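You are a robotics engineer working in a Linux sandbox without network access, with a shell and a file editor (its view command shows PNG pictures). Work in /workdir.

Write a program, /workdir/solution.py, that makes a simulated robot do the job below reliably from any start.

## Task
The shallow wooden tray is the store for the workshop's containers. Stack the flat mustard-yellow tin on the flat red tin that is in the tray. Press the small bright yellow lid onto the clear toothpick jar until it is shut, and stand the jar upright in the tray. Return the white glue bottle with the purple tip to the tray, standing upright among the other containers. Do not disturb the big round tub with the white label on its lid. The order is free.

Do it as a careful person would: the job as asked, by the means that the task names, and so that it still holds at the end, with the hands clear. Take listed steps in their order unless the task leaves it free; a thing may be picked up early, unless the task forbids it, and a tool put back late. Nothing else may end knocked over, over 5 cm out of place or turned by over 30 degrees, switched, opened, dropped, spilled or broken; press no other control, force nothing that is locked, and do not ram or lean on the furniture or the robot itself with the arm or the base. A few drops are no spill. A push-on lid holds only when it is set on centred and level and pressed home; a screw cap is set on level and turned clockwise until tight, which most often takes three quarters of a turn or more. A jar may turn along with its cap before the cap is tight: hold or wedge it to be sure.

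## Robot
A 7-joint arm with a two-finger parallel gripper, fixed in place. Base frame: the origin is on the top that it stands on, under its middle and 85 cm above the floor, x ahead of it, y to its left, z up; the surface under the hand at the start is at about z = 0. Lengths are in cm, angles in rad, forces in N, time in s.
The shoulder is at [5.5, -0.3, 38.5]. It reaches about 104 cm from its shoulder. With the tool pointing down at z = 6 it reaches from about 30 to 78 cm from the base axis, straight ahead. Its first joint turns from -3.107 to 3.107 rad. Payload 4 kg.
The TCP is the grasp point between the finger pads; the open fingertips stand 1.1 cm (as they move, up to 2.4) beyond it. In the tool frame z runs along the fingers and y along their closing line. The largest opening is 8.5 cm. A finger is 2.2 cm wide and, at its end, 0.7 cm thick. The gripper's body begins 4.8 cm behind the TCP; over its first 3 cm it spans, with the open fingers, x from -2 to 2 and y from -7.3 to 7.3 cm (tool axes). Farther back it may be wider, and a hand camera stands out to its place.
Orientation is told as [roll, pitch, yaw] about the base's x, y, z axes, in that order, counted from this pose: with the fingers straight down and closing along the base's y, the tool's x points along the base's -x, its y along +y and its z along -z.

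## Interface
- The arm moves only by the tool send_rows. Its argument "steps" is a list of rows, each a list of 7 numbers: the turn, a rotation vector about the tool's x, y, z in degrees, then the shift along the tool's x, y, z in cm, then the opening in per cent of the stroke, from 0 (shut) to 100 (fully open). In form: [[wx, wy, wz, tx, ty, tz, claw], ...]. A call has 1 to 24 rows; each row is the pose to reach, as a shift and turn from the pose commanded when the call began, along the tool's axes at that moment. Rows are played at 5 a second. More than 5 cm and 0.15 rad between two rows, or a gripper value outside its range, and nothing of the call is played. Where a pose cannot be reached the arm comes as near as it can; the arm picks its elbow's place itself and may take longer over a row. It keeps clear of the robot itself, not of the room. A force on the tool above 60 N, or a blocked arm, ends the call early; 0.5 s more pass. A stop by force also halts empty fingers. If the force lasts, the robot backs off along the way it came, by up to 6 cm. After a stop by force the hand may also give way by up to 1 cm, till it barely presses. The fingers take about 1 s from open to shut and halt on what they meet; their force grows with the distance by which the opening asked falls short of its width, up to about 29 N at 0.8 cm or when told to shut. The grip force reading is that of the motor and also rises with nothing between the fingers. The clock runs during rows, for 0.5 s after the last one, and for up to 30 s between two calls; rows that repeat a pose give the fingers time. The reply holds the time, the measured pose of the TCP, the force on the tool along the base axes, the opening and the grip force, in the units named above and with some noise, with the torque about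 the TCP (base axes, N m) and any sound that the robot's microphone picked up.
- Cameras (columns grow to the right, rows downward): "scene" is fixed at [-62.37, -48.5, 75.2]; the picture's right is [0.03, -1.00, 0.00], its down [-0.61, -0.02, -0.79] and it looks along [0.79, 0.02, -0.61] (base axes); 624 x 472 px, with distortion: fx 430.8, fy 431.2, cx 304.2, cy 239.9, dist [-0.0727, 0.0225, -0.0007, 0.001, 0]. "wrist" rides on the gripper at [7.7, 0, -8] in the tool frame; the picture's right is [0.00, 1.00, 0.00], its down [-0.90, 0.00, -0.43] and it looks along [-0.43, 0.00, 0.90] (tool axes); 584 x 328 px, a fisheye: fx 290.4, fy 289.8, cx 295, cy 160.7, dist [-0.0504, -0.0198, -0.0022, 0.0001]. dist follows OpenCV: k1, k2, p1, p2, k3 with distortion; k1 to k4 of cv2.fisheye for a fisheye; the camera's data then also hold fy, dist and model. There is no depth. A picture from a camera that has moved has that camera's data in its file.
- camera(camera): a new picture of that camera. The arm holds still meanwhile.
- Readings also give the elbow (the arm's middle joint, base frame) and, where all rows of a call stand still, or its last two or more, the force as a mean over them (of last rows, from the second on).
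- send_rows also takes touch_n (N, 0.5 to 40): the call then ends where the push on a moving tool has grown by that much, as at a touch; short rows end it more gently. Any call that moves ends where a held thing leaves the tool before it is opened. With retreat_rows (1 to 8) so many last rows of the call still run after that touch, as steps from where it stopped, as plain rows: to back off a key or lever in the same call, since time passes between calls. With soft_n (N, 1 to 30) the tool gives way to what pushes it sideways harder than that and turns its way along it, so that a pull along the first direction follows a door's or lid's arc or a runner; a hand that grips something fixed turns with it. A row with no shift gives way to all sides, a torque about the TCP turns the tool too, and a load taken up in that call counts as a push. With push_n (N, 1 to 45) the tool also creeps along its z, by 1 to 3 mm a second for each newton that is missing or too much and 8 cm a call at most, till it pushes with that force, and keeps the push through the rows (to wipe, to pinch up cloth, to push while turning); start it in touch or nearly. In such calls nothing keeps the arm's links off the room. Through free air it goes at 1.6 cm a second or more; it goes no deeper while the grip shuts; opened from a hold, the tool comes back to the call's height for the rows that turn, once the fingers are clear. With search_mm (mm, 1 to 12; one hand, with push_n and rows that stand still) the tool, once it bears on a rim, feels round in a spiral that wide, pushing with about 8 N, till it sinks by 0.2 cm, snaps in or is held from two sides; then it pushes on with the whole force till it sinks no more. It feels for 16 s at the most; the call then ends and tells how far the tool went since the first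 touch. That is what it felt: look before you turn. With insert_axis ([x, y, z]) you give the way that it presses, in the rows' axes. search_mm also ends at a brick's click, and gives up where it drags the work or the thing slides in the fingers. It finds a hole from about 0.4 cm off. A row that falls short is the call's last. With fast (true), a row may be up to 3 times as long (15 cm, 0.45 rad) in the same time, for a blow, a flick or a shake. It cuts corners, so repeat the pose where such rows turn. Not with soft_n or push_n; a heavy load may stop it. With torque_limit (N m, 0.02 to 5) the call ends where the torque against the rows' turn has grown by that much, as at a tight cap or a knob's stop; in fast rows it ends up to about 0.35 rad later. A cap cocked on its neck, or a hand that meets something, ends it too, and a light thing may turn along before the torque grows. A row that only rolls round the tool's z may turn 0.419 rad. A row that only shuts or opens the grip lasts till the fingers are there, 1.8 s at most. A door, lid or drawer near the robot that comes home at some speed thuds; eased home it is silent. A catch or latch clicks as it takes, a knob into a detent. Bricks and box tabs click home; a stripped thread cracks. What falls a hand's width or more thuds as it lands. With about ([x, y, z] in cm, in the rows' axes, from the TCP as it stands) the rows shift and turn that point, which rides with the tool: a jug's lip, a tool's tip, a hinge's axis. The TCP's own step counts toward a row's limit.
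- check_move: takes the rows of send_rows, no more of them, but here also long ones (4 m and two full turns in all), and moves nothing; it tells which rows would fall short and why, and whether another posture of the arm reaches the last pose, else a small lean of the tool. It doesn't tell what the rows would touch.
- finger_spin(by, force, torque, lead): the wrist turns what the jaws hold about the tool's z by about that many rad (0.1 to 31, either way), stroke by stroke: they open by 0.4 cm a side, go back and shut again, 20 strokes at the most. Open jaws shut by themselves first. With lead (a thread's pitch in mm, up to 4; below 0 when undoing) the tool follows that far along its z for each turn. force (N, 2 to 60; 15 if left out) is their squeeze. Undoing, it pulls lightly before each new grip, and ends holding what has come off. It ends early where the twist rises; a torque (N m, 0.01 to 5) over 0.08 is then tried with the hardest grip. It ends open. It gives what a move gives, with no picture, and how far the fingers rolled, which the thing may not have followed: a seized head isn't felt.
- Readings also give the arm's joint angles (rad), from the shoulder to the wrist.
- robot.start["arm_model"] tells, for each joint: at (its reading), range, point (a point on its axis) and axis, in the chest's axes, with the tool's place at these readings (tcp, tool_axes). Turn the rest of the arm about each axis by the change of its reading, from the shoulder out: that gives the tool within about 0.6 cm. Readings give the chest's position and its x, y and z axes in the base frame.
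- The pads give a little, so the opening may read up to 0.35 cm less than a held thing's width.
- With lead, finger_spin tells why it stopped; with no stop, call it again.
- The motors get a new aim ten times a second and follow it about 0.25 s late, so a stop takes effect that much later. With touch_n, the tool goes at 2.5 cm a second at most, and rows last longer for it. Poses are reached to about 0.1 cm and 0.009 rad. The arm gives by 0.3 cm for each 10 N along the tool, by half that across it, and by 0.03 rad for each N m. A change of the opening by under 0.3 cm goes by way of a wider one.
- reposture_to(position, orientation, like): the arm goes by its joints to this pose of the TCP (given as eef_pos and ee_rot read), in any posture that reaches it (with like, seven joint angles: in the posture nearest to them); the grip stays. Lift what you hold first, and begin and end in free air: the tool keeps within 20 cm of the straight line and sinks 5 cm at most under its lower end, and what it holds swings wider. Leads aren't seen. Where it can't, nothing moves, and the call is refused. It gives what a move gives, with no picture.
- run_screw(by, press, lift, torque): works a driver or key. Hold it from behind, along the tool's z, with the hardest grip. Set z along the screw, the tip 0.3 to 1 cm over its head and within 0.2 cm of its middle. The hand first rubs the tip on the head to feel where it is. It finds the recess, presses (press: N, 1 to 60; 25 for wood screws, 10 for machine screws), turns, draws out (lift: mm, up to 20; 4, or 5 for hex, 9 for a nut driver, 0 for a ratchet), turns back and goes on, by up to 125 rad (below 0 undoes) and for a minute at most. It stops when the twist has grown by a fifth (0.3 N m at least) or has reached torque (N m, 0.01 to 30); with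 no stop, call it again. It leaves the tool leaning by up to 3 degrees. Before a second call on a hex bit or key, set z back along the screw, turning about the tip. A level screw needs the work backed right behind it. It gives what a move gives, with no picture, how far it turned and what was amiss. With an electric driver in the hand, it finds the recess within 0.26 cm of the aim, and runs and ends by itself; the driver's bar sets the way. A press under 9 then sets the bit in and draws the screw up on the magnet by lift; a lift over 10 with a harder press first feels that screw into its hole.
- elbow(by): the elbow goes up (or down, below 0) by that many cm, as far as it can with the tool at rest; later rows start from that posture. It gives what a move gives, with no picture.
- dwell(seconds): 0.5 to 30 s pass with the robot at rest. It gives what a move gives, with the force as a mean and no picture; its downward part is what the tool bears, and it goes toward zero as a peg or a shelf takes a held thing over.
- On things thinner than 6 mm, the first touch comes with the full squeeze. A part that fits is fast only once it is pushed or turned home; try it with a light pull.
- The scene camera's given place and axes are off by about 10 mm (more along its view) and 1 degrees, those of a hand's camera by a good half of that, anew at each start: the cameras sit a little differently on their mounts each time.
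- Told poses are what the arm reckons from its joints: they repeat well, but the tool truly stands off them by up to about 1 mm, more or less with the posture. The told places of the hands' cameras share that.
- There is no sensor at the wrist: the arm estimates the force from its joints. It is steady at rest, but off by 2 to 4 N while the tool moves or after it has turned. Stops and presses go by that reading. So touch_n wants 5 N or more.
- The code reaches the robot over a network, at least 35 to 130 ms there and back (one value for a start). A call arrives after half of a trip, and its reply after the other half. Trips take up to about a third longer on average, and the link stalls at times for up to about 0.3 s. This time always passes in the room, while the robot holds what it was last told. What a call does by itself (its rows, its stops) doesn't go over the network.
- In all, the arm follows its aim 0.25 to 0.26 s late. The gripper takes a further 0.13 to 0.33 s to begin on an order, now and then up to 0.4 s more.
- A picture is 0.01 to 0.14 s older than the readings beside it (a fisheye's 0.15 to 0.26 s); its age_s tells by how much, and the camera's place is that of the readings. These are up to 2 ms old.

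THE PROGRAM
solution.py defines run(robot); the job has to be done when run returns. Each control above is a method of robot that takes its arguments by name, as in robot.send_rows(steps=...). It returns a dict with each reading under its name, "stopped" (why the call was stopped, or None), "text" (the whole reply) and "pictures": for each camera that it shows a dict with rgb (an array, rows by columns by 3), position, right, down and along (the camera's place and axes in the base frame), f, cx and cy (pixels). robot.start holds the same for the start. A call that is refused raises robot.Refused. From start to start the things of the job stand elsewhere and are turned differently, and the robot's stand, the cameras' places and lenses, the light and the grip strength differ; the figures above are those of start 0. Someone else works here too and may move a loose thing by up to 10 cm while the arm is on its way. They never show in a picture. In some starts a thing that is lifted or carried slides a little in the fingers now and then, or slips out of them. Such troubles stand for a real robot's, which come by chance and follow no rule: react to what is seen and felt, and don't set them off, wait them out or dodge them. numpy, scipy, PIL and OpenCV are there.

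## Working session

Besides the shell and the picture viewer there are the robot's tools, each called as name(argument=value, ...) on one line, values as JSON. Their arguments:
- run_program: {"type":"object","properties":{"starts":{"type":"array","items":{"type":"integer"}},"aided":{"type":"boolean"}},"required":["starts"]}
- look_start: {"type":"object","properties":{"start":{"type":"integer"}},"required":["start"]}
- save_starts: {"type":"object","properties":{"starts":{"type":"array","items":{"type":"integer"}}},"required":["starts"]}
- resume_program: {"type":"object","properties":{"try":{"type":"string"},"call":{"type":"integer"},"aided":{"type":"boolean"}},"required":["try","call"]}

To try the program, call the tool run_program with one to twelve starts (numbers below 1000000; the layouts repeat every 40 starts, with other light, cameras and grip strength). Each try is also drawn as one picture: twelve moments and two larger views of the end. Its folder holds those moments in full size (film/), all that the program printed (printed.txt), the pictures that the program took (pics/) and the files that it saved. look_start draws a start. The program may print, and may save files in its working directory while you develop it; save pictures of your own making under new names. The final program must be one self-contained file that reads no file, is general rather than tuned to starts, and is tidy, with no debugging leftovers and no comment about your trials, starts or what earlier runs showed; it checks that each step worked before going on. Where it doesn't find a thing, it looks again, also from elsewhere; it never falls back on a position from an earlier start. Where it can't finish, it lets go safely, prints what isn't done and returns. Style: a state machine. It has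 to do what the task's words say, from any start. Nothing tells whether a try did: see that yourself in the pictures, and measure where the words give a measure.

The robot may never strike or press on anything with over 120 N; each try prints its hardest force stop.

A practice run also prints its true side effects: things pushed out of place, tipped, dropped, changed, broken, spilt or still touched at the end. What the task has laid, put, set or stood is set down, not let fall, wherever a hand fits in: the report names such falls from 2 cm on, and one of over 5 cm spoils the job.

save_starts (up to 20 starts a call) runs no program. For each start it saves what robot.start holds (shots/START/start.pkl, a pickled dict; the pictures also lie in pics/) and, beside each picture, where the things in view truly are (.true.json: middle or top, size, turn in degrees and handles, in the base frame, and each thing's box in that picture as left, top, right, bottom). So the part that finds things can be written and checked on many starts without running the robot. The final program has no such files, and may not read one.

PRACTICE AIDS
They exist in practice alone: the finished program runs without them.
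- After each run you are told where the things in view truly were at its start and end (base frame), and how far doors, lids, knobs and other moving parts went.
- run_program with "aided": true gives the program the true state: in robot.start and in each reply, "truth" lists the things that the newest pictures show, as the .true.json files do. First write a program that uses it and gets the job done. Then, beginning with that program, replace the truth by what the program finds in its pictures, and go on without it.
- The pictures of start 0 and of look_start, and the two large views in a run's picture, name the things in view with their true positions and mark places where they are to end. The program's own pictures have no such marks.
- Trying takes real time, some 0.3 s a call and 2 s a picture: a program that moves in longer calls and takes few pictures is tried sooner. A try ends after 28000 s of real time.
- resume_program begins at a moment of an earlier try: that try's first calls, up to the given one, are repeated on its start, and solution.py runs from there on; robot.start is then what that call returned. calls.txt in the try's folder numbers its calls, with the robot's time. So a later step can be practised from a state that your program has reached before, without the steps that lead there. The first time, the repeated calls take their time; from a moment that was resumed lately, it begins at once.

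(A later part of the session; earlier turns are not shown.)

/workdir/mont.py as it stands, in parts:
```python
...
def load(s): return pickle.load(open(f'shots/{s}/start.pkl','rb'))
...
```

View /workdir/v/scene0.png

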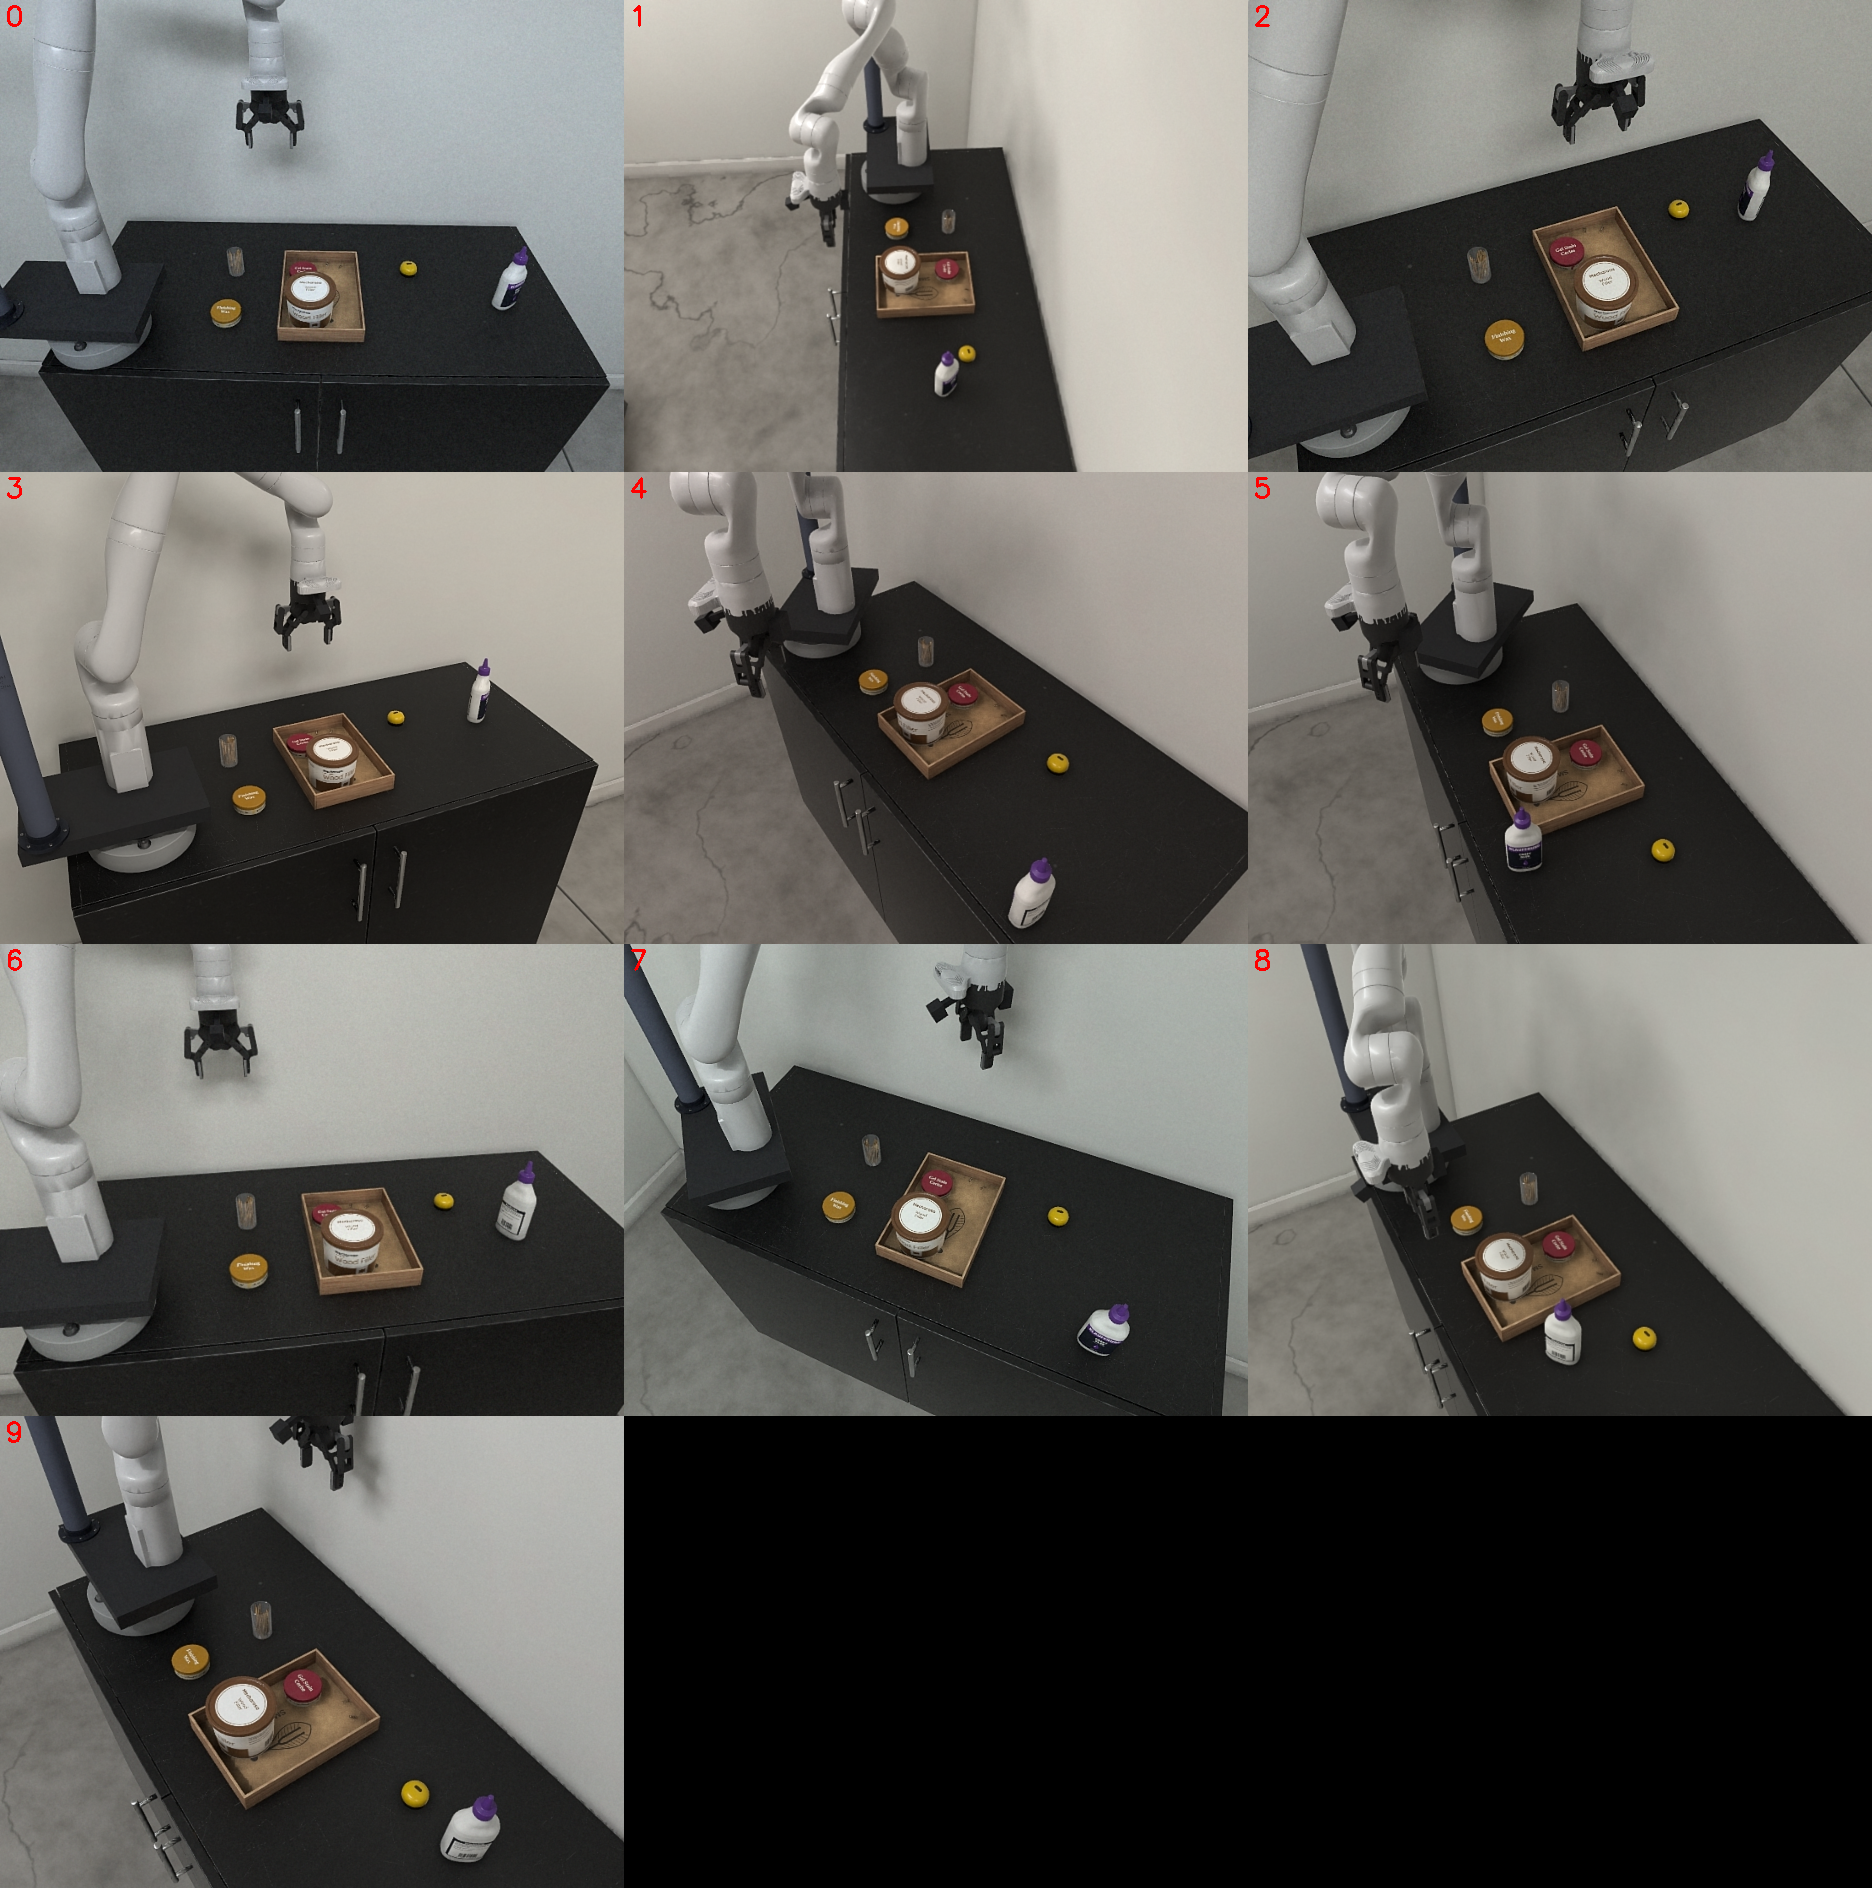

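View /workdir/v/scene1.png

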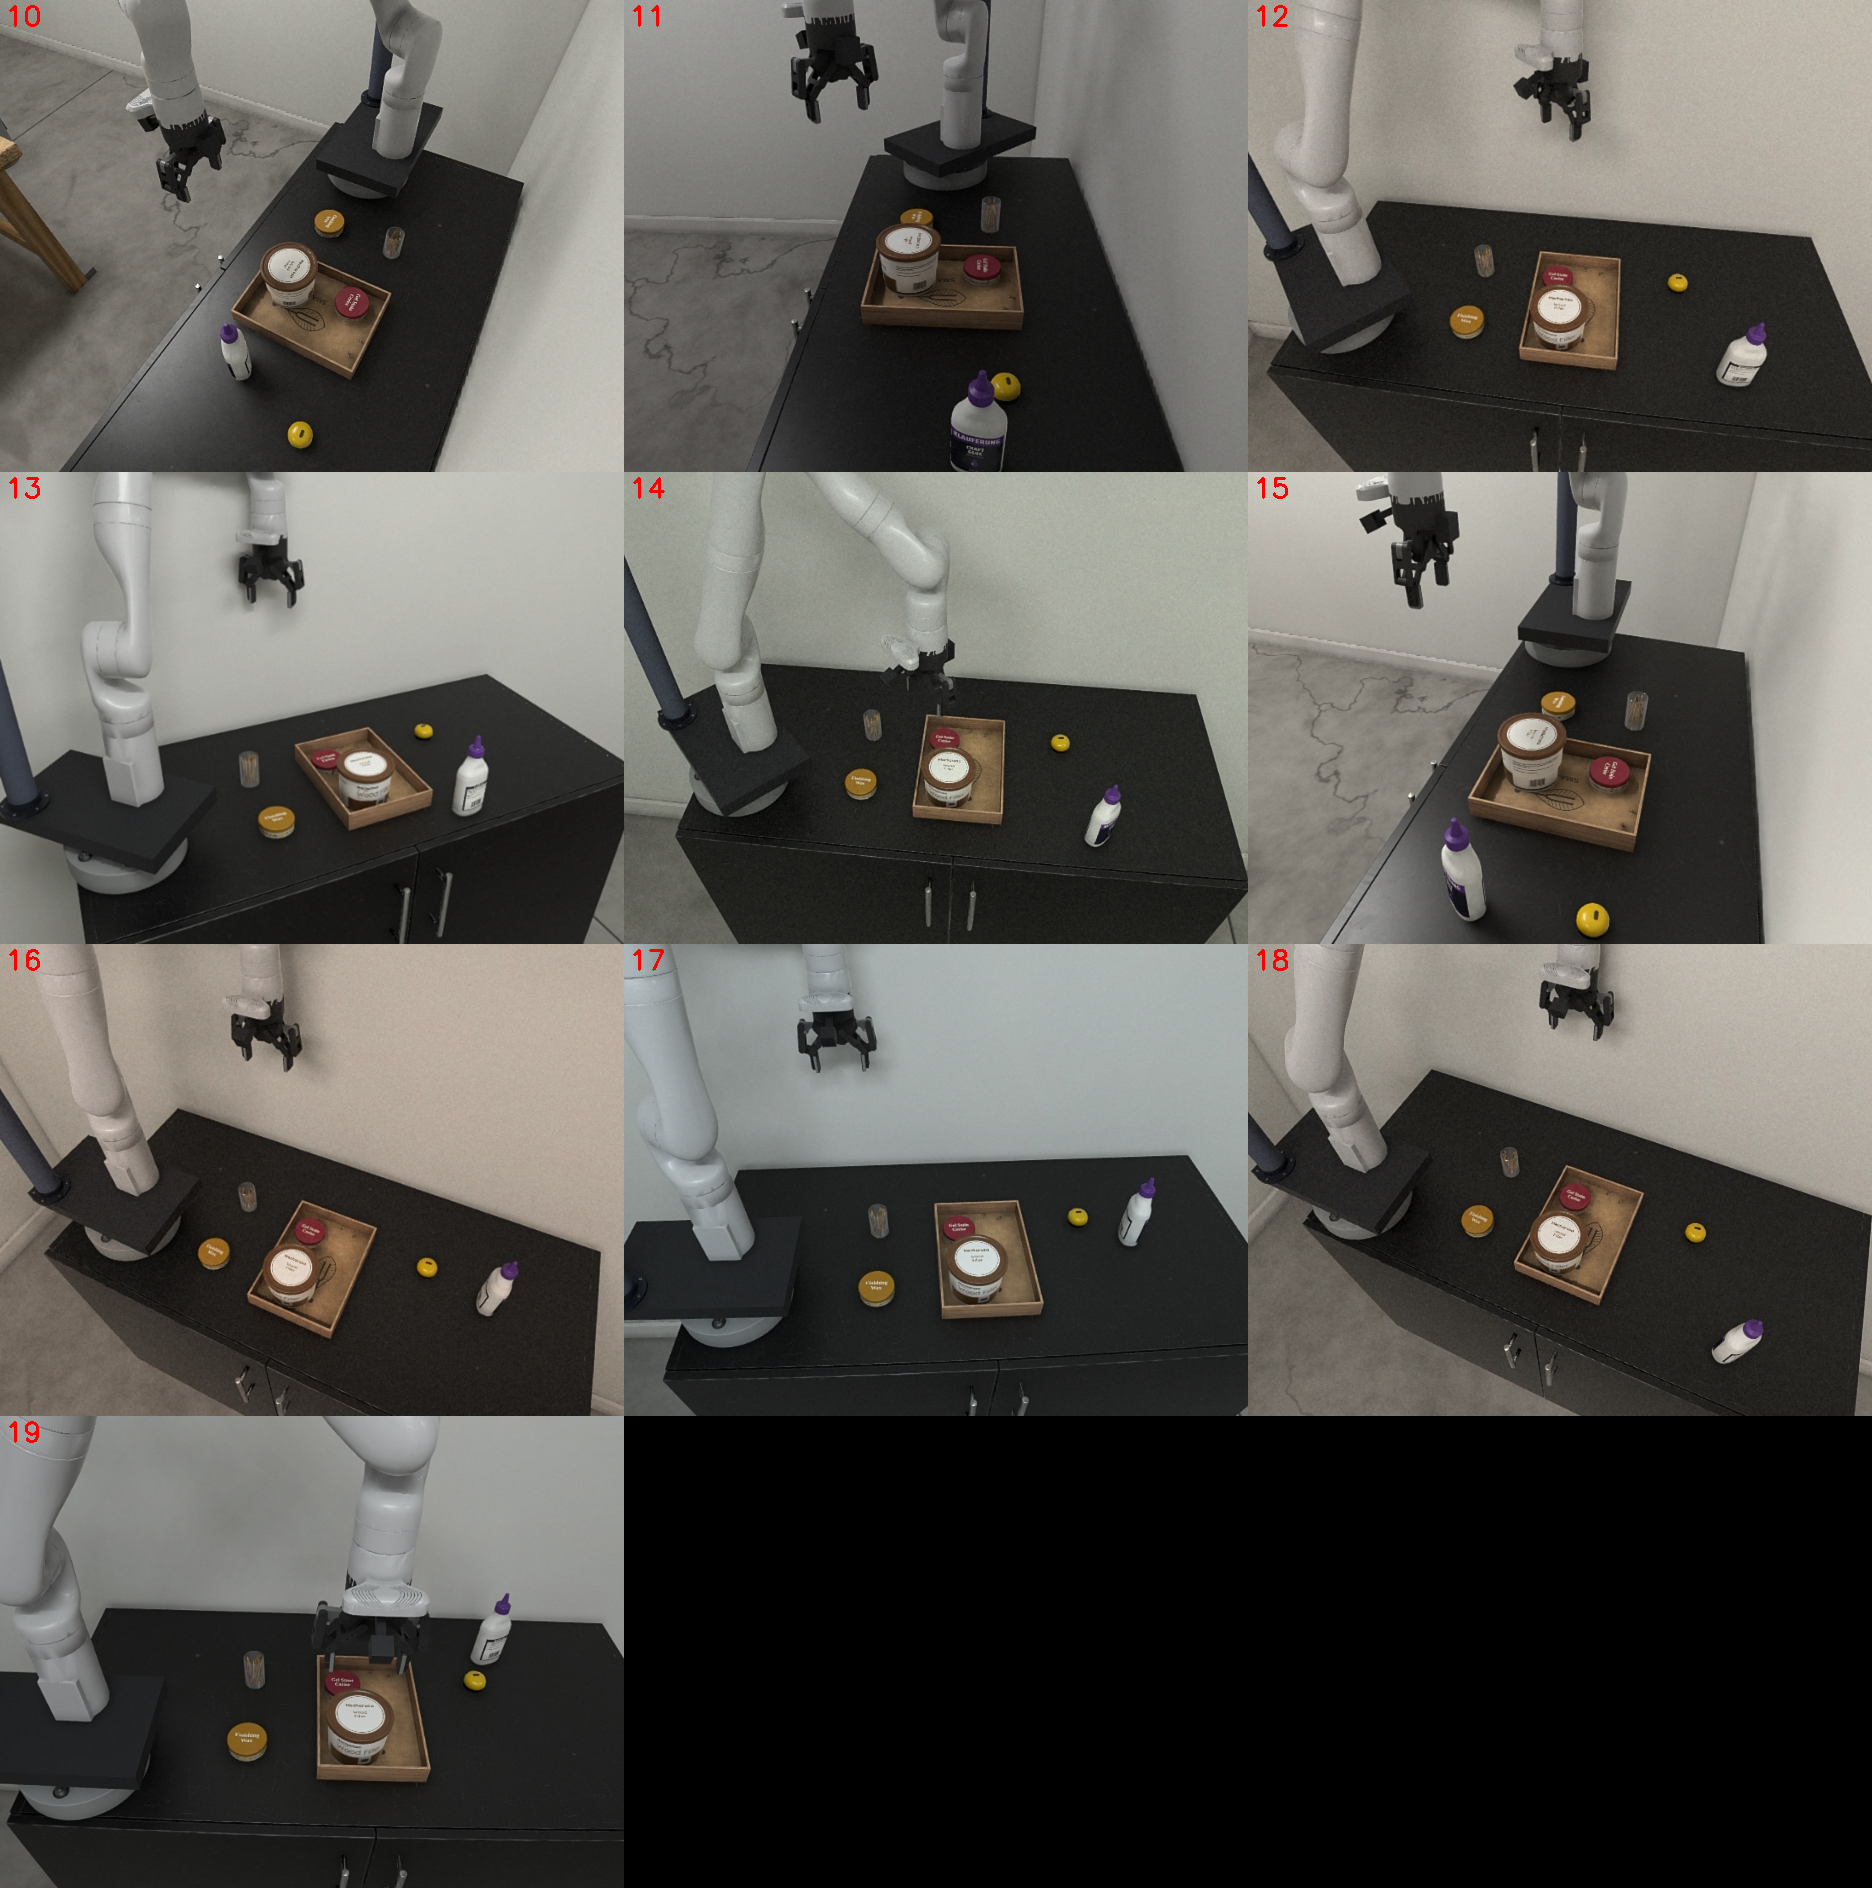

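View /workdir/v/scene2.png

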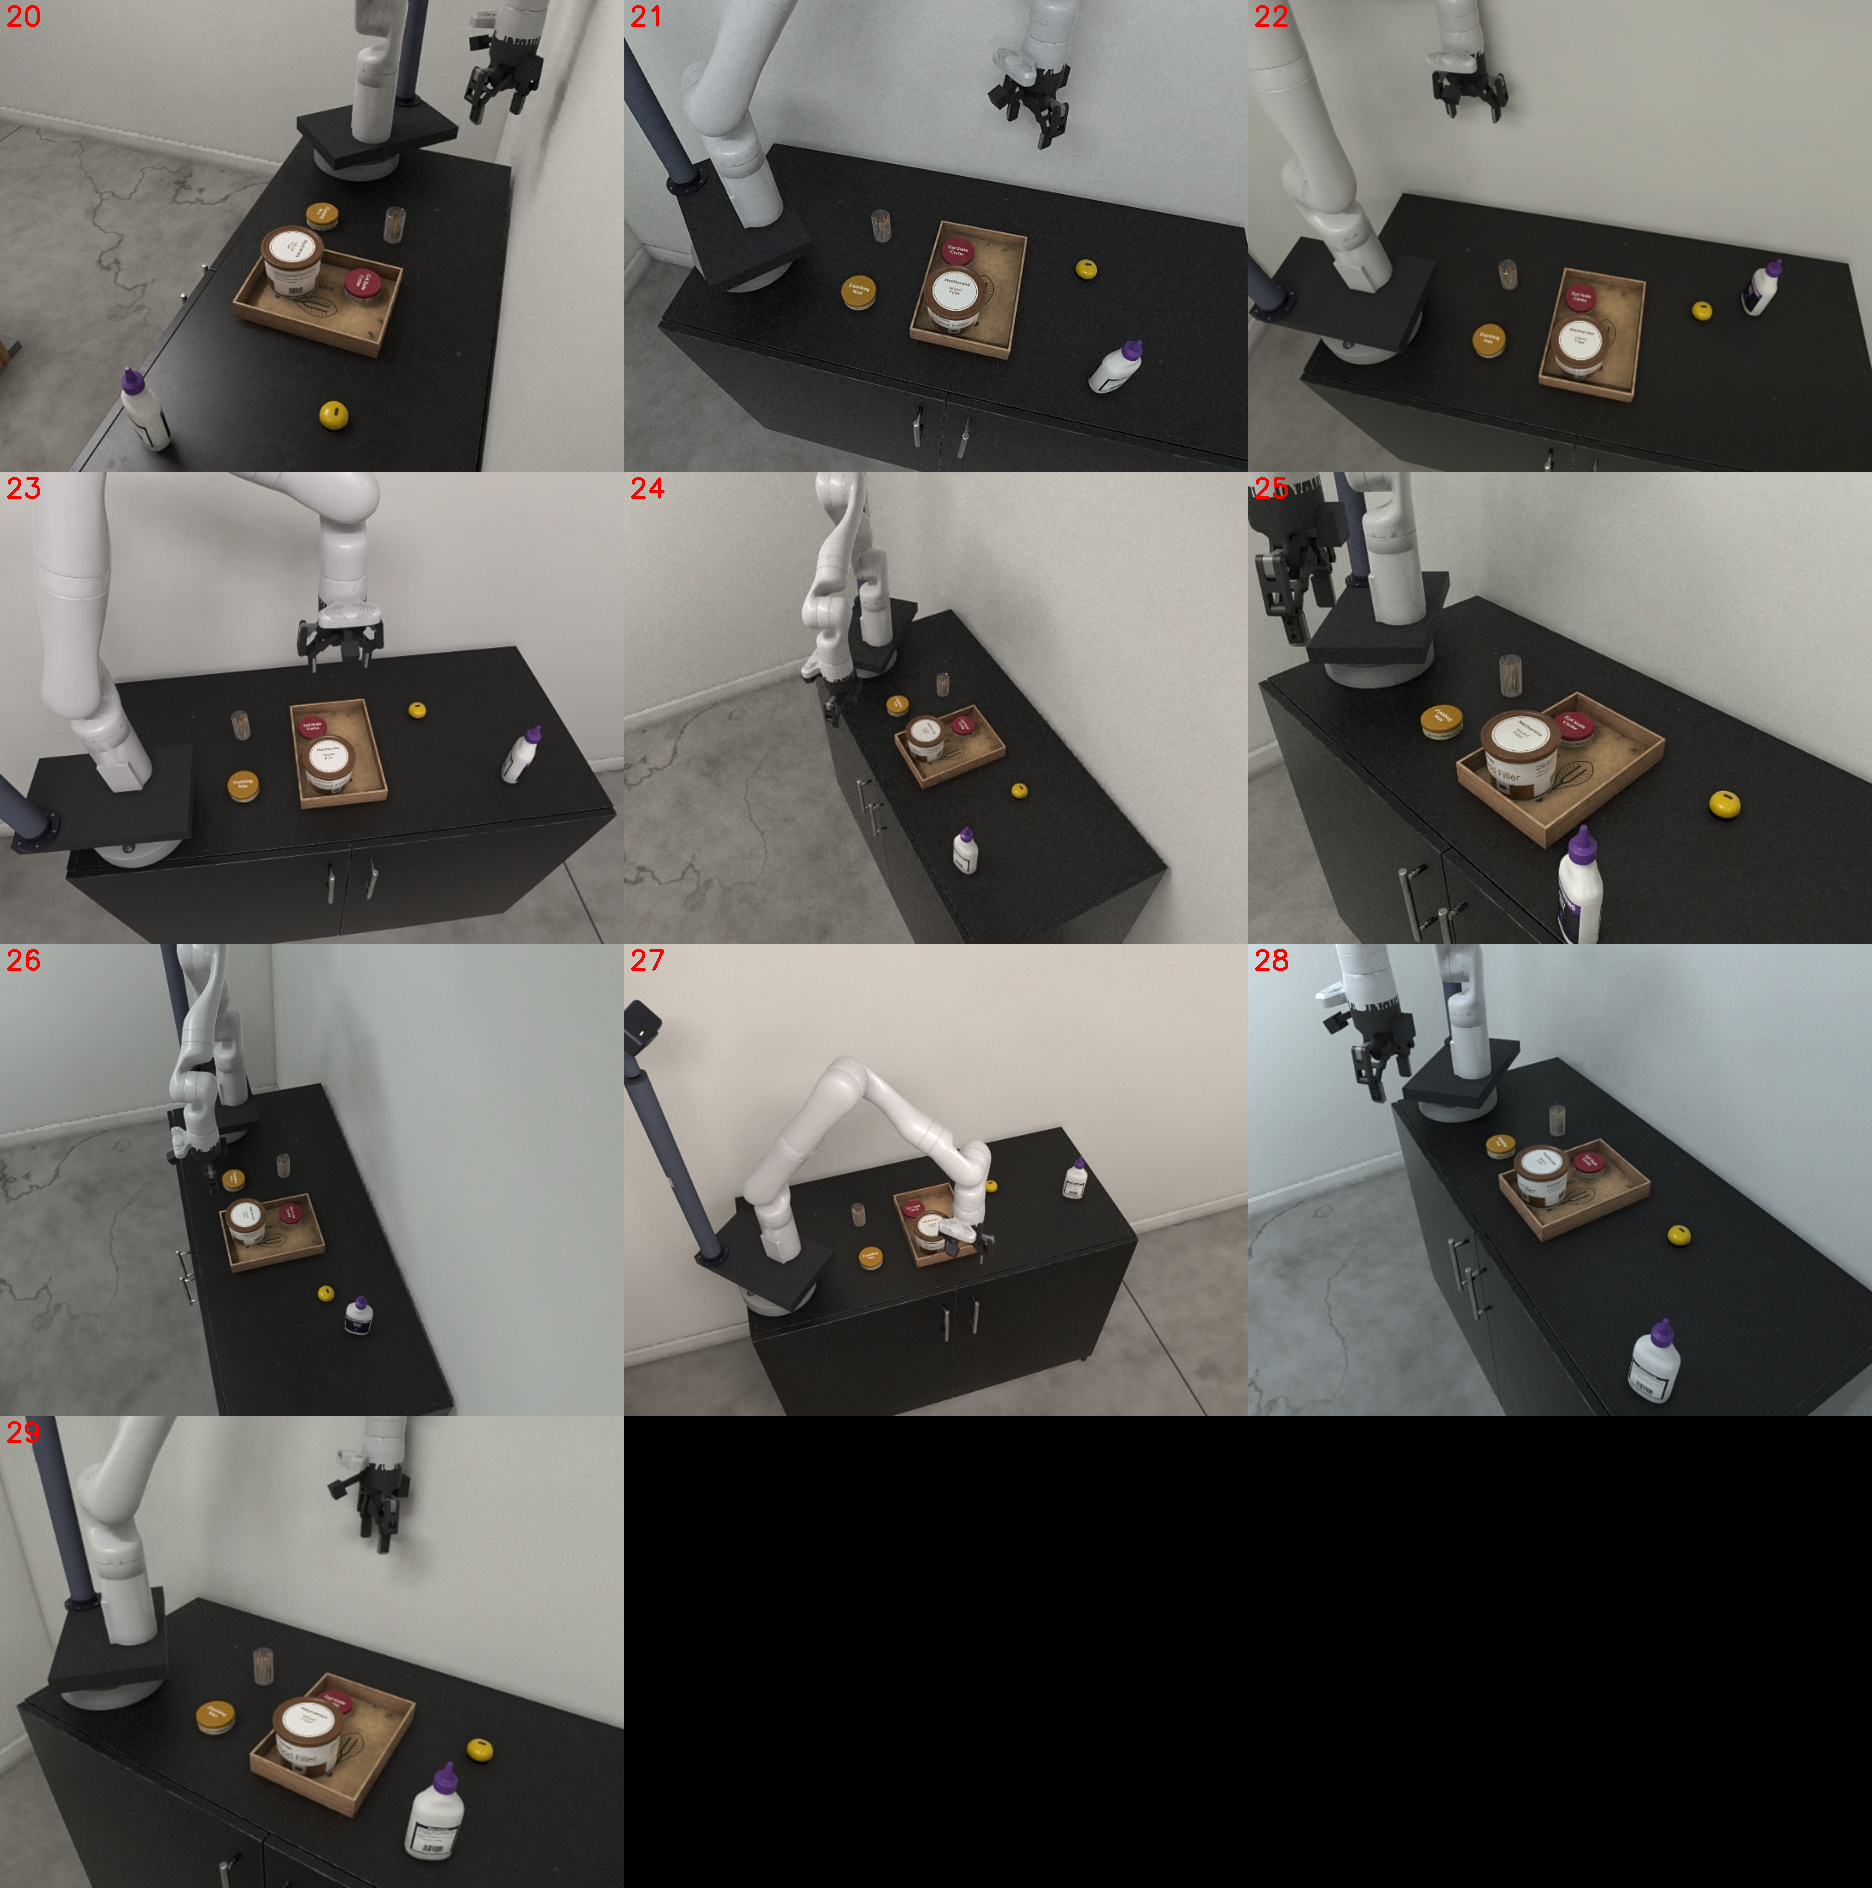

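View /workdir/v/scene3.png

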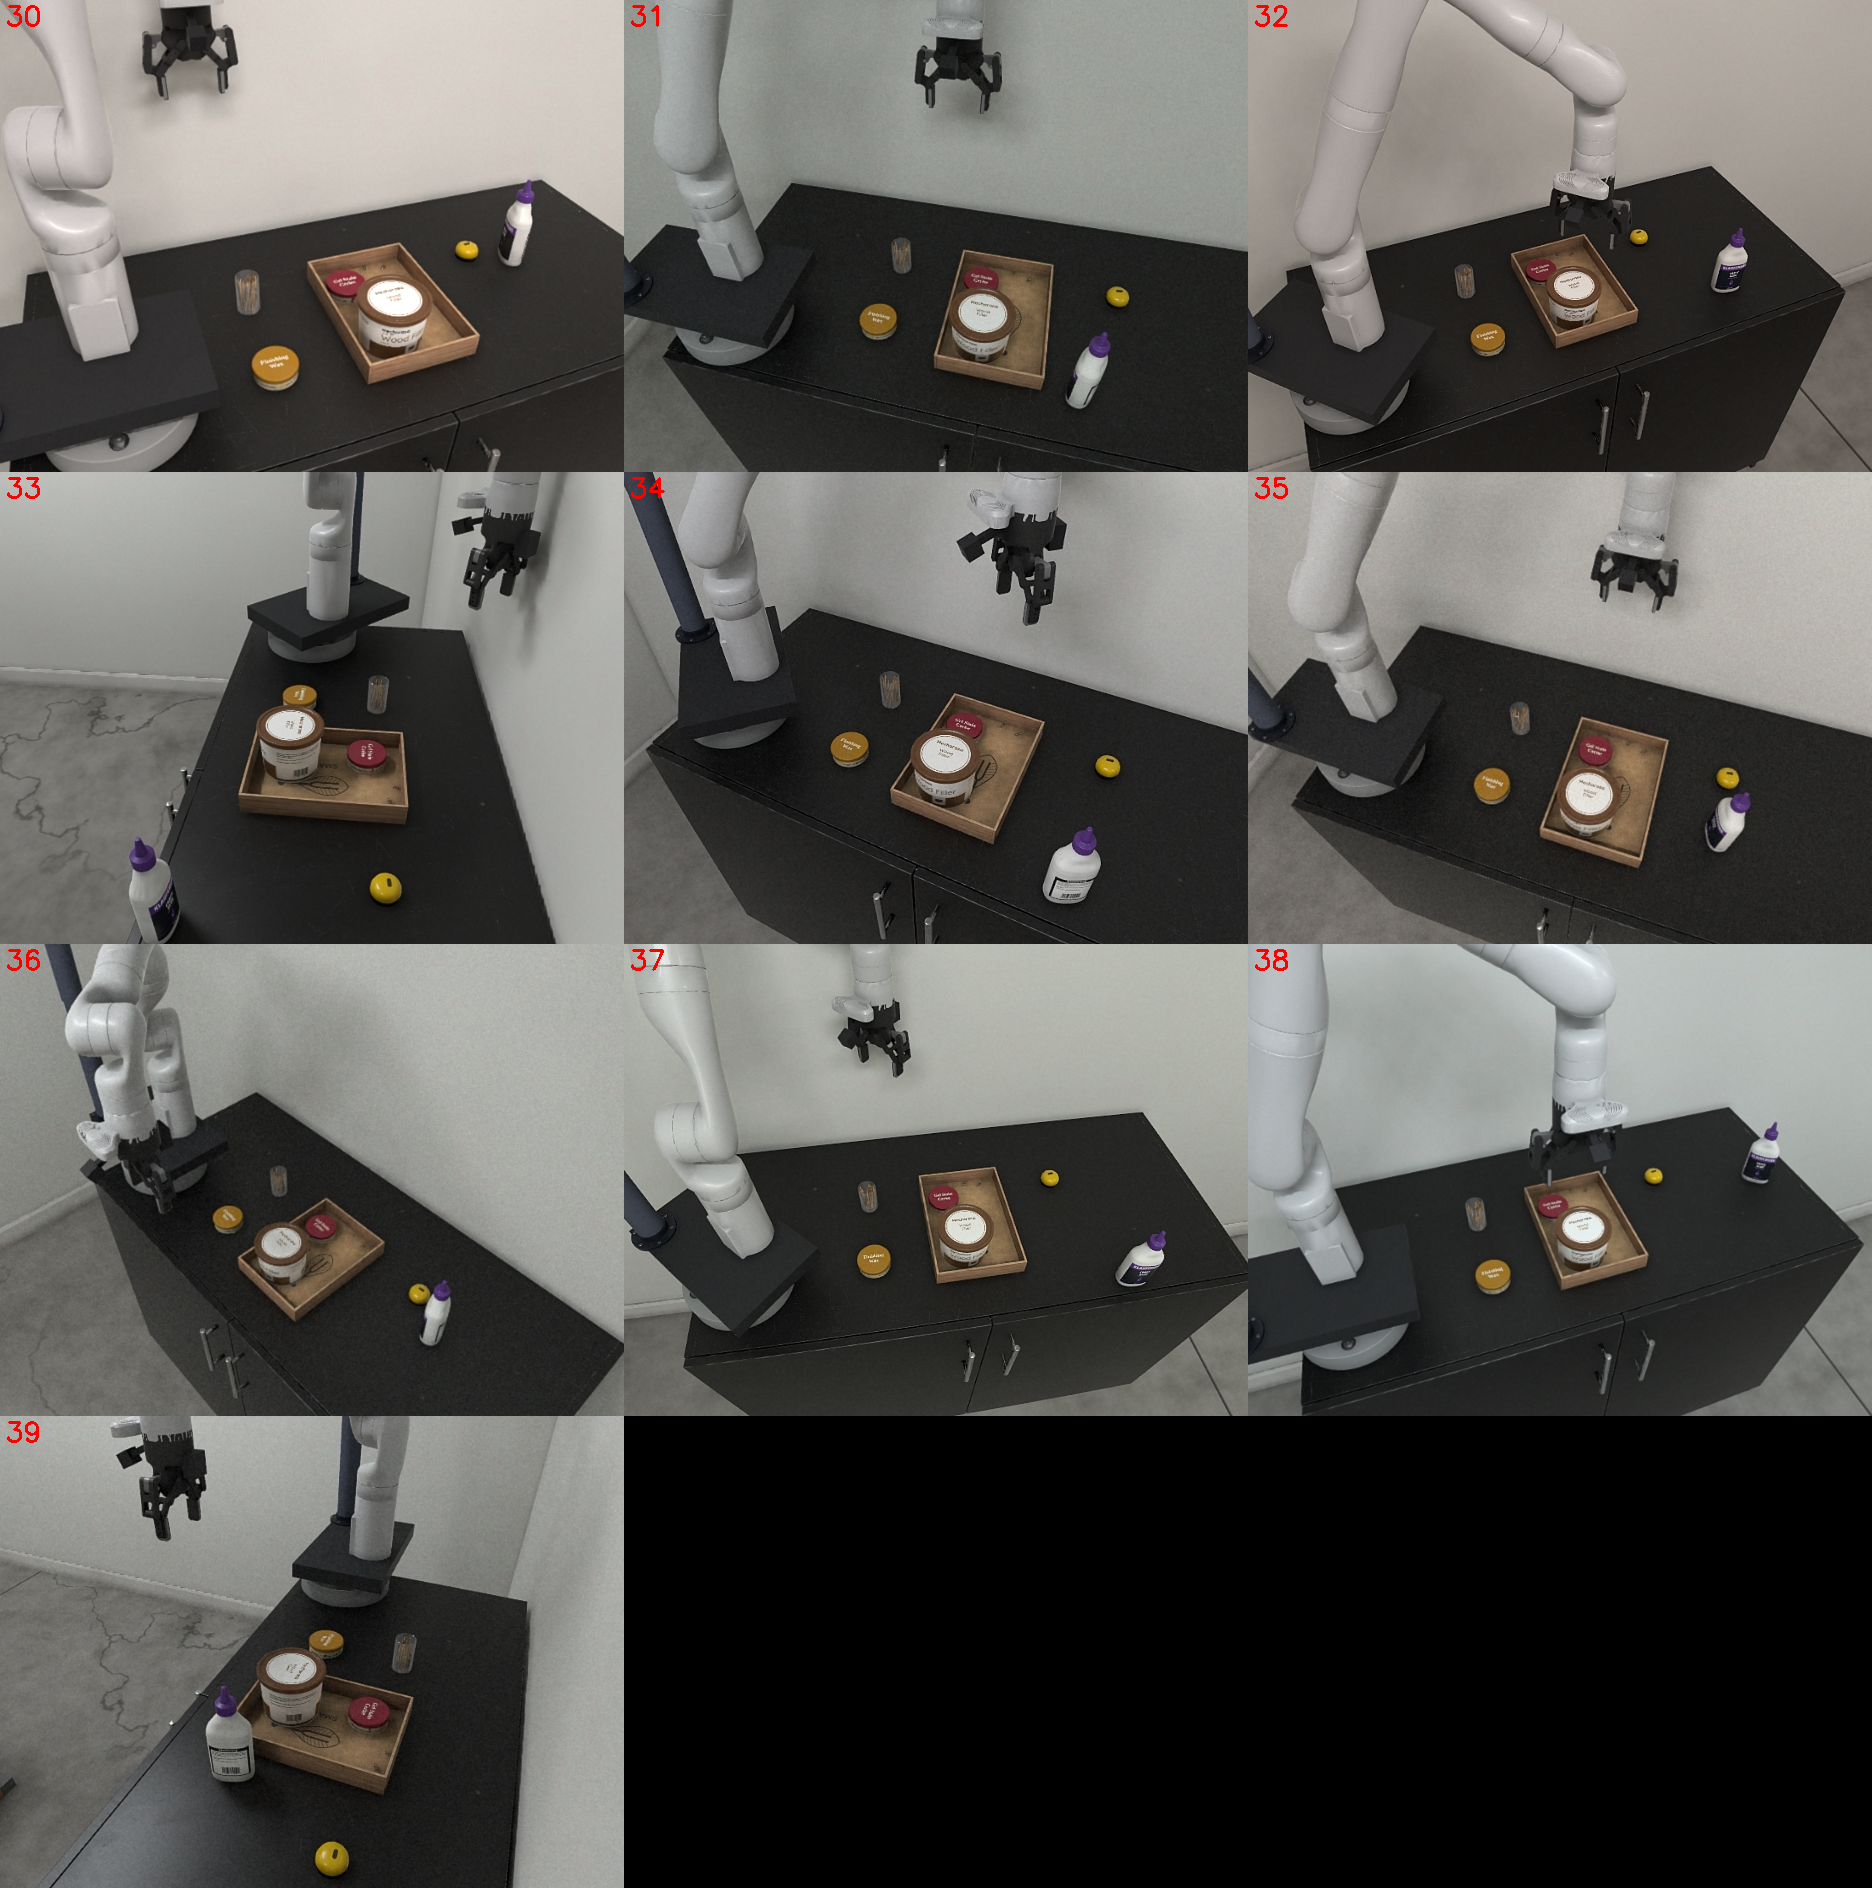

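```bash
cd /workdir && cat > kin.py <<'EOF'
import numpy as np
from scipy.spatial.transform import Rotation as Rot
DOWN=np.diag([-1.,1.,-1.])
def rotvec(v):
    a=np.linalg.norm(v)
    if a<1e-12: return np.eye(3)
    k=np.asarray(v)/a; K=np.array([[0,-k[2],k[1]],[k[2],0,-k[0]],[-k[1],k[0],0]])
    return np.eye(3)+np.sin(a)*K+(1-np.cos(a))*K@K
class Kin:
    def __init__(s,start):
        m=start['arm_model']; c=np.array(start['chest position']); A=np.array(start['chest axes']).T
        s.q0=np.array(m['at']); s.lim=np.array(m['range'])
        s.pt=np.array(m['point'])@A.T+c; s.ax=np.array(m['axis'])@A.T
        s.ax/=np.linalg.norm(s.ax,axis=1)[:,None]
        s.p0=A@np.array(m['tcp'])+c; s.R0=A@np.array(m['tool_axes']).T
    def fk(s,q):
        R=np.eye(3); t=np.zeros(3); P=[];X=[]
        for i in range(7):
            P.append(R@s.pt[i]+t); X.append(R@s.ax[i])
            Ri=rotvec(s.ax[i]*(q[i]-s.q0[i])); t=t+R@(s.pt[i]-Ri@s.pt[i]); R=R@Ri
        return R@s.p0+t,R@s.R0,np.array(P),np.array(X)
    def ik(s,p,R,q,it=60):
        q=np.array(q,float)
        for _ in range(it):
            pp,RR,P,X=s.fk(q)
            e=np.r_[p-pp,30*Rot.from_matrix(R@RR.T).as_rotvec()]
            if np.linalg.norm(e)<0.01: break
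            J=np.vstack([np.cross(X,pp-P).T,30*X.T])
            dq=J.T@np.linalg.solve(J@J.T+1.0*np.eye(6),e)
            dq*=min(1,0.3/np.abs(dq).max())
            q=np.clip(q+dq,s.lim[:,0],s.lim[:,1])
        return q,np.linalg.norm(e)
if __name__=='__main__':
    from mont import *
    k=Kin(load(0))
    for s in (1,2,3,4):
        d=load(s); p,R,P,X=k.fk(d['joint angles']); print(p,d['eef_pos'],d['joint angles'])
    p,R,P,X=k.fk(np.zeros(7)); print(p,R,P,X,sep='\n')
    for q4 in (0.035,0.3,0.5,2.4,2.53):
        p,R,P,X=k.fk([0,0,0,q4,0,0,0]); print(q4,np.linalg.norm(P[5]-P[1]))
    for r in (20,22,23,24,25,26,28,30,40,60,70,72,73,74):
        for z in (1.5,8,20):
            q,e=k.ik(np.array([6+r,0,z]),DOWN,[0,0.5,0,1.8,0,0.8,-1.0],200); print(r,z,np.round(q,2),round(e,2))
EOF
python3 kin.py
```

```text
[-16.22180387 -46.72732461  29.43398656] [-16.16, -46.73, 29.39] [-1.991, 0.583, 0.042, 1.422, -0.024, 1.136, -1.105]
[ 14.35409987 -50.25444099  31.80939405] [14.36, -50.31, 31.85] [-1.304, 0.545, 0.171, 1.412, -0.094, 1.194, -1.656]
[ 14.92660144 -42.29731104  28.61274565] [14.96, -42.32, 28.62] [-1.246, 0.417, 0.168, 1.744, -0.082, 0.988, -1.696]
[ 10.19935507 -48.37920396  26.07734117] [10.18, -48.44, 26.04] [-1.395, 0.557, 0.143, 1.595, -0.091, 0.997, -1.574]
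[6.00610535e+00 1.36032123e-01 1.42965504e+02]
[[-1.00000097e+00 -1.72354003e-04  9.56993289e-05]
 [ 1.71084462e-04 -1.00000234e+00 -1.00332093e-04]
 [ 9.35563850e-05 -9.94757206e-05  1.00000186e+00]]
[[ 6.00000000e+00  8.80000000e-03  2.56700000e+01]
 [ 6.00083591e+00 -5.24584770e-01  3.85000000e+01]
 [ 6.00515028e+00 -1.16688766e+00  5.95397322e+01]
 [ 6.00237549e+00 -5.23739589e-01  8.05751417e+01]
 [ 6.00258367e+00  1.03319094e-01  1.01417287e+02]
 [ 6.00162773e+00  1.23865352e-01  1.12015460e+02]
 [ 6.00470011e+00  1.43035899e-01  1.28755488e+02]]
[[ 0.00000000e+00  0.00000000e+00  1.00000000e+00]
 [ 1.74527569e-04  9.99999985e-01  0.00000000e+00]
 [-3.48130015e-05  1.77613587e-06 -9.99999999e-01]
 [ 1.63008553e-04  9.99999986e-01  2.97837032e-05]
 [-1.05246431e-04  1.35912007e-05 -9.99999994e-01]
 [ 1.19468297e-04  9.99999990e-01  7.50893877e-05]
 [-9.56991504e-05  1.00331905e-04 -9.99999990e-01]]
0.035 73.50733947956078
0.3 72.710566738394
0.5 71.2821378316969
2.4 28.432678332725267
2.53 24.355609657955238
20 1.5 [-0.4   1.16 -0.52  2.53 -0.75 -0.74 -2.37] 6.31
20 8 [-0.33  0.8  -0.45  2.53 -0.9  -0.41 -2.28] 8.63
20 20 [ 0.42  0.19  0.5   2.53 -0.22  0.42 -2.87] 2.57
22 1.5 [-0.34  1.09 -0.44  2.53 -0.73 -0.61 -2.38] 2.47
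22 8 [-0.24  0.76 -0.33  2.53 -0.87 -0.29 -2.29] 4.54
22 20 [ 0.48  0.23  0.58  2.52 -0.29  0.45 -2.79] 0.0
23 1.5 [-0.31  1.06 -0.4   2.53 -0.72 -0.54 -2.39] 0.49
23 8 [-0.2   0.75 -0.26  2.53 -0.86 -0.24 -2.29] 2.47
23 20 [ 0.47  0.25  0.58  2.49 -0.31  0.46 -2.78] 0.0
24 1.5 [-0.29  1.04 -0.37  2.51 -0.73 -0.49 -2.37] 0.0
24 8 [-0.15  0.73 -0.2   2.53 -0.83 -0.18 -2.31] 0.4
24 20 [ 0.47  0.27  0.58  2.46 -0.32  0.48 -2.77] 0.0
25 1.5 [-0.27  1.02 -0.35  2.48 -0.75 -0.43 -2.35] 0.0
25 8 [-0.11  0.72 -0.14  2.51 -0.83 -0.12 -2.31] 0.0
25 20 [ 0.46  0.29  0.57  2.43 -0.33  0.49 -2.76] 0.0
26 1.5 [-0.25  1.   -0.32  2.45 -0.77 -0.38 -2.34] 0.0
26 8 [-0.07  0.72 -0.08  2.48 -0.84 -0.07 -2.3 ] 0.0
26 20 [ 0.46  0.3   0.57  2.4  -0.34  0.51 -2.75] 0.0
28 1.5 [-0.19  0.97 -0.25  2.39 -0.81 -0.28 -2.3 ] 0.01
28 8 [ 0.02  0.71  0.03  2.41 -0.83  0.02 -2.31] 0.01
28 20 [ 0.45  0.34  0.57  2.35 -0.36  0.54 -2.74] 0.0
30 1.5 [-0.13  0.94 -0.17  2.33 -0.84 -0.18 -2.28] 0.0
30 8 [ 0.09  0.71  0.12  2.35 -0.81  0.11 -2.33] 0.0
30 20 [ 0.44  0.37  0.57  2.29 -0.37  0.57 -2.73] 0.0
40 1.5 [ 0.16  0.95  0.24  2.02 -0.8   0.27 -2.38] 0.0
40 8 [ 0.27  0.8   0.38  2.04 -0.69  0.44 -2.49] 0.0
40 20 [ 0.4   0.54  0.56  1.98 -0.42  0.74 -2.72] 0.0
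60 1.5 [ 0.24  1.2   0.5   1.25 -0.63  0.85 -2.73] 0.0
60 8 [ 0.25  1.09  0.52  1.26 -0.58  0.94 -2.76] 0.0
60 20 [ 0.26  0.91  0.55  1.2  -0.47  1.15 -2.84] 0.01
70 1.5 [ 0.13  1.42  0.53  0.62 -0.57  1.19 -2.95] 0.01
70 8 [ 0.14  1.32  0.53  0.64 -0.54  1.27 -2.95] 0.01
70 20 [ 0.12  1.19  0.53  0.54 -0.49  1.48 -3.  ] 0.0
72 1.5 [ 0.09  1.5   0.54  0.39 -0.56  1.3  -3.02] 0.0
72 8 [ 0.09  1.4   0.53  0.43 -0.53  1.37 -3.02] 0.0
72 20 [ 0.07  1.31  0.65  0.24 -0.62  1.64 -3.05] 0.18
73 1.5 [ 0.06  1.58  0.72  0.19 -0.73  1.42 -3.05] 0.45
73 8 [ 0.06  1.46  0.61  0.26 -0.61  1.47 -3.05] 0.1
73 20 [ 0.02  1.38  1.15  0.04 -1.15  1.74 -3.05] 2.32
74 1.5 [ 0.02  1.63  1.36  0.03 -1.36  1.49 -3.05] 2.39
74 8 [ 0.02  1.54  1.11  0.04 -1.11  1.58 -3.05] 2.32
74 20 [ 0.02  1.39  1.88  0.03 -1.88  1.73 -3.05] 2.7
```

```bash
cd /workdir && cat > solution.py <<'EOF'
import numpy as np, pickle
from scipy.spatial.transform import Rotation as Rot
DOWN=np.diag([-1.,1.,-1.])
AX=np.array([6.,0.])
def Rz(a): return Rot.from_euler('z',a).as_matrix()
def Ry(a): return Rot.from_euler('y',a).as_matrix()
def pose(r): return np.array(r['eef_pos']), Rot.from_euler('xyz',r['ee_rot']).as_matrix()@DOWN
def orient(az,lean=0,roll=0):
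    return Rz(az)@Ry(-lean)@Rz(roll)@np.diag([1.,-1.,-1.])
def azim(p): return np.arctan2(p[1]-AX[1],p[0]-AX[0])
class Arm:
    def __init__(s,robot):
        s.robot=robot; s.last=robot.start; s.p,s.R=pose(s.last); s.claw=100
    def rows(s,poses,**kw):
        for i in range(0,len(poses),24):
            ch=poses[i:i+24]
            st=[[*np.degrees(Rot.from_matrix(s.R.T@R).as_rotvec()),*(s.R.T@(p-s.p)),s.claw] for p,R in ch]
            s.last=s.robot.send_rows(steps=[[float(x) for x in r] for r in st],**kw)
            s.p,s.R=ch[-1]
            p,R=pose(s.last)
            print('err',np.round(p-s.p,2),np.round(Rot.from_matrix(R@s.R.T).as_rotvec(),3),s.last['joint angles'],s.last['stopped'],s.last['ft_force'],s.last['clock'], list(s.last['pictures']))
            if s.last['stopped'] or np.linalg.norm(p-s.p)>0.5:
                print(s.last['text'])
                s.p,s.R=p,R; break
        return s.last
    def line(s,p,R,step=4,turn=0.13,**kw):
        p=np.array(p,float); w=Rot.from_matrix(s.R.T@R).as_rotvec()
        n=int(max(1,np.ceil(np.linalg.norm(p-s.p)/step),np.ceil(np.linalg.norm(w)/turn)))
        return s.rows([(s.p+(p-s.p)*t,s.R@Rot.from_rotvec(w*t).as_matrix()) for t in np.arange(1,n+1)/n],**kw)
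    def check(s,p,R):
        st=[[*np.degrees(Rot.from_matrix(s.R.T@R).as_rotvec()),*(s.R.T@(np.array(p)-s.p)),s.claw]]
        return s.robot.check_move(steps=[[float(x) for x in r] for r in st])
def run(robot):
    a=Arm(robot); shots=[]
    def snap(c='wrist'):
        r=robot.camera(camera=c); shots.append(r)
    print(robot.start['truth'])
    tray=np.array([12,-50,35.])
    a.line(tray,a.R)
    print(a.last['text']); print(a.last.keys())
    a.line(tray,orient(azim(tray),0,-0.8))
    a.line(tray,orient(azim(tray)))
    snap(); snap('scene'); print(shots[-1]['text'])
    a.line([12,-50,20],a.R); snap()
    jar=np.array([21,-28,20.])
    a.line(jar,orient(azim(jar))); snap()
    jar[2]=12
    a.line(jar,orient(azim(jar))); snap(); snap('scene')
    for x,y in ((5,-28),(0,-23),(5,-23),(16,-23),(27.6,-12),(16.3,-23.3),(22,-73),(9.7,-98.3)):
        for z in (1.5,8,15):
            for lean in (0,-0.1,-0.2) if y>-50 else (0,0.1,0.2,1.1):
                r=a.check([x,y,z],orient(azim([x,y]),lean)); print(x,y,z,lean,r['text'][:250].replace('\n',' | '))
    wax=np.array([5,-28,12.])
    a.line(wax,orient(azim(wax))); snap()
    wax[2]=6
    a.line(wax,orient(azim(wax))); snap()
    wax[2]=20
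    a.line(wax,orient(azim(wax)))
    lid=np.array([22,-73,20.])
    a.line(lid,orient(azim(lid),0.2)); snap()
    lid[2]=6
    a.line(lid,orient(azim(lid),0.2)); snap(); snap('scene')
    lid[2]=25
    a.line(lid,orient(azim(lid),0.3))
    g=np.array([11,-82,25.]); a.line(g,orient(azim(g),0.9)); snap()
    g=np.array([11,-87,18.]); a.line(g,orient(azim(g),1.0)); snap(); snap('scene')
    pickle.dump(shots,open('shots.pkl','wb'))
EOF
```

```text
(no output)
```

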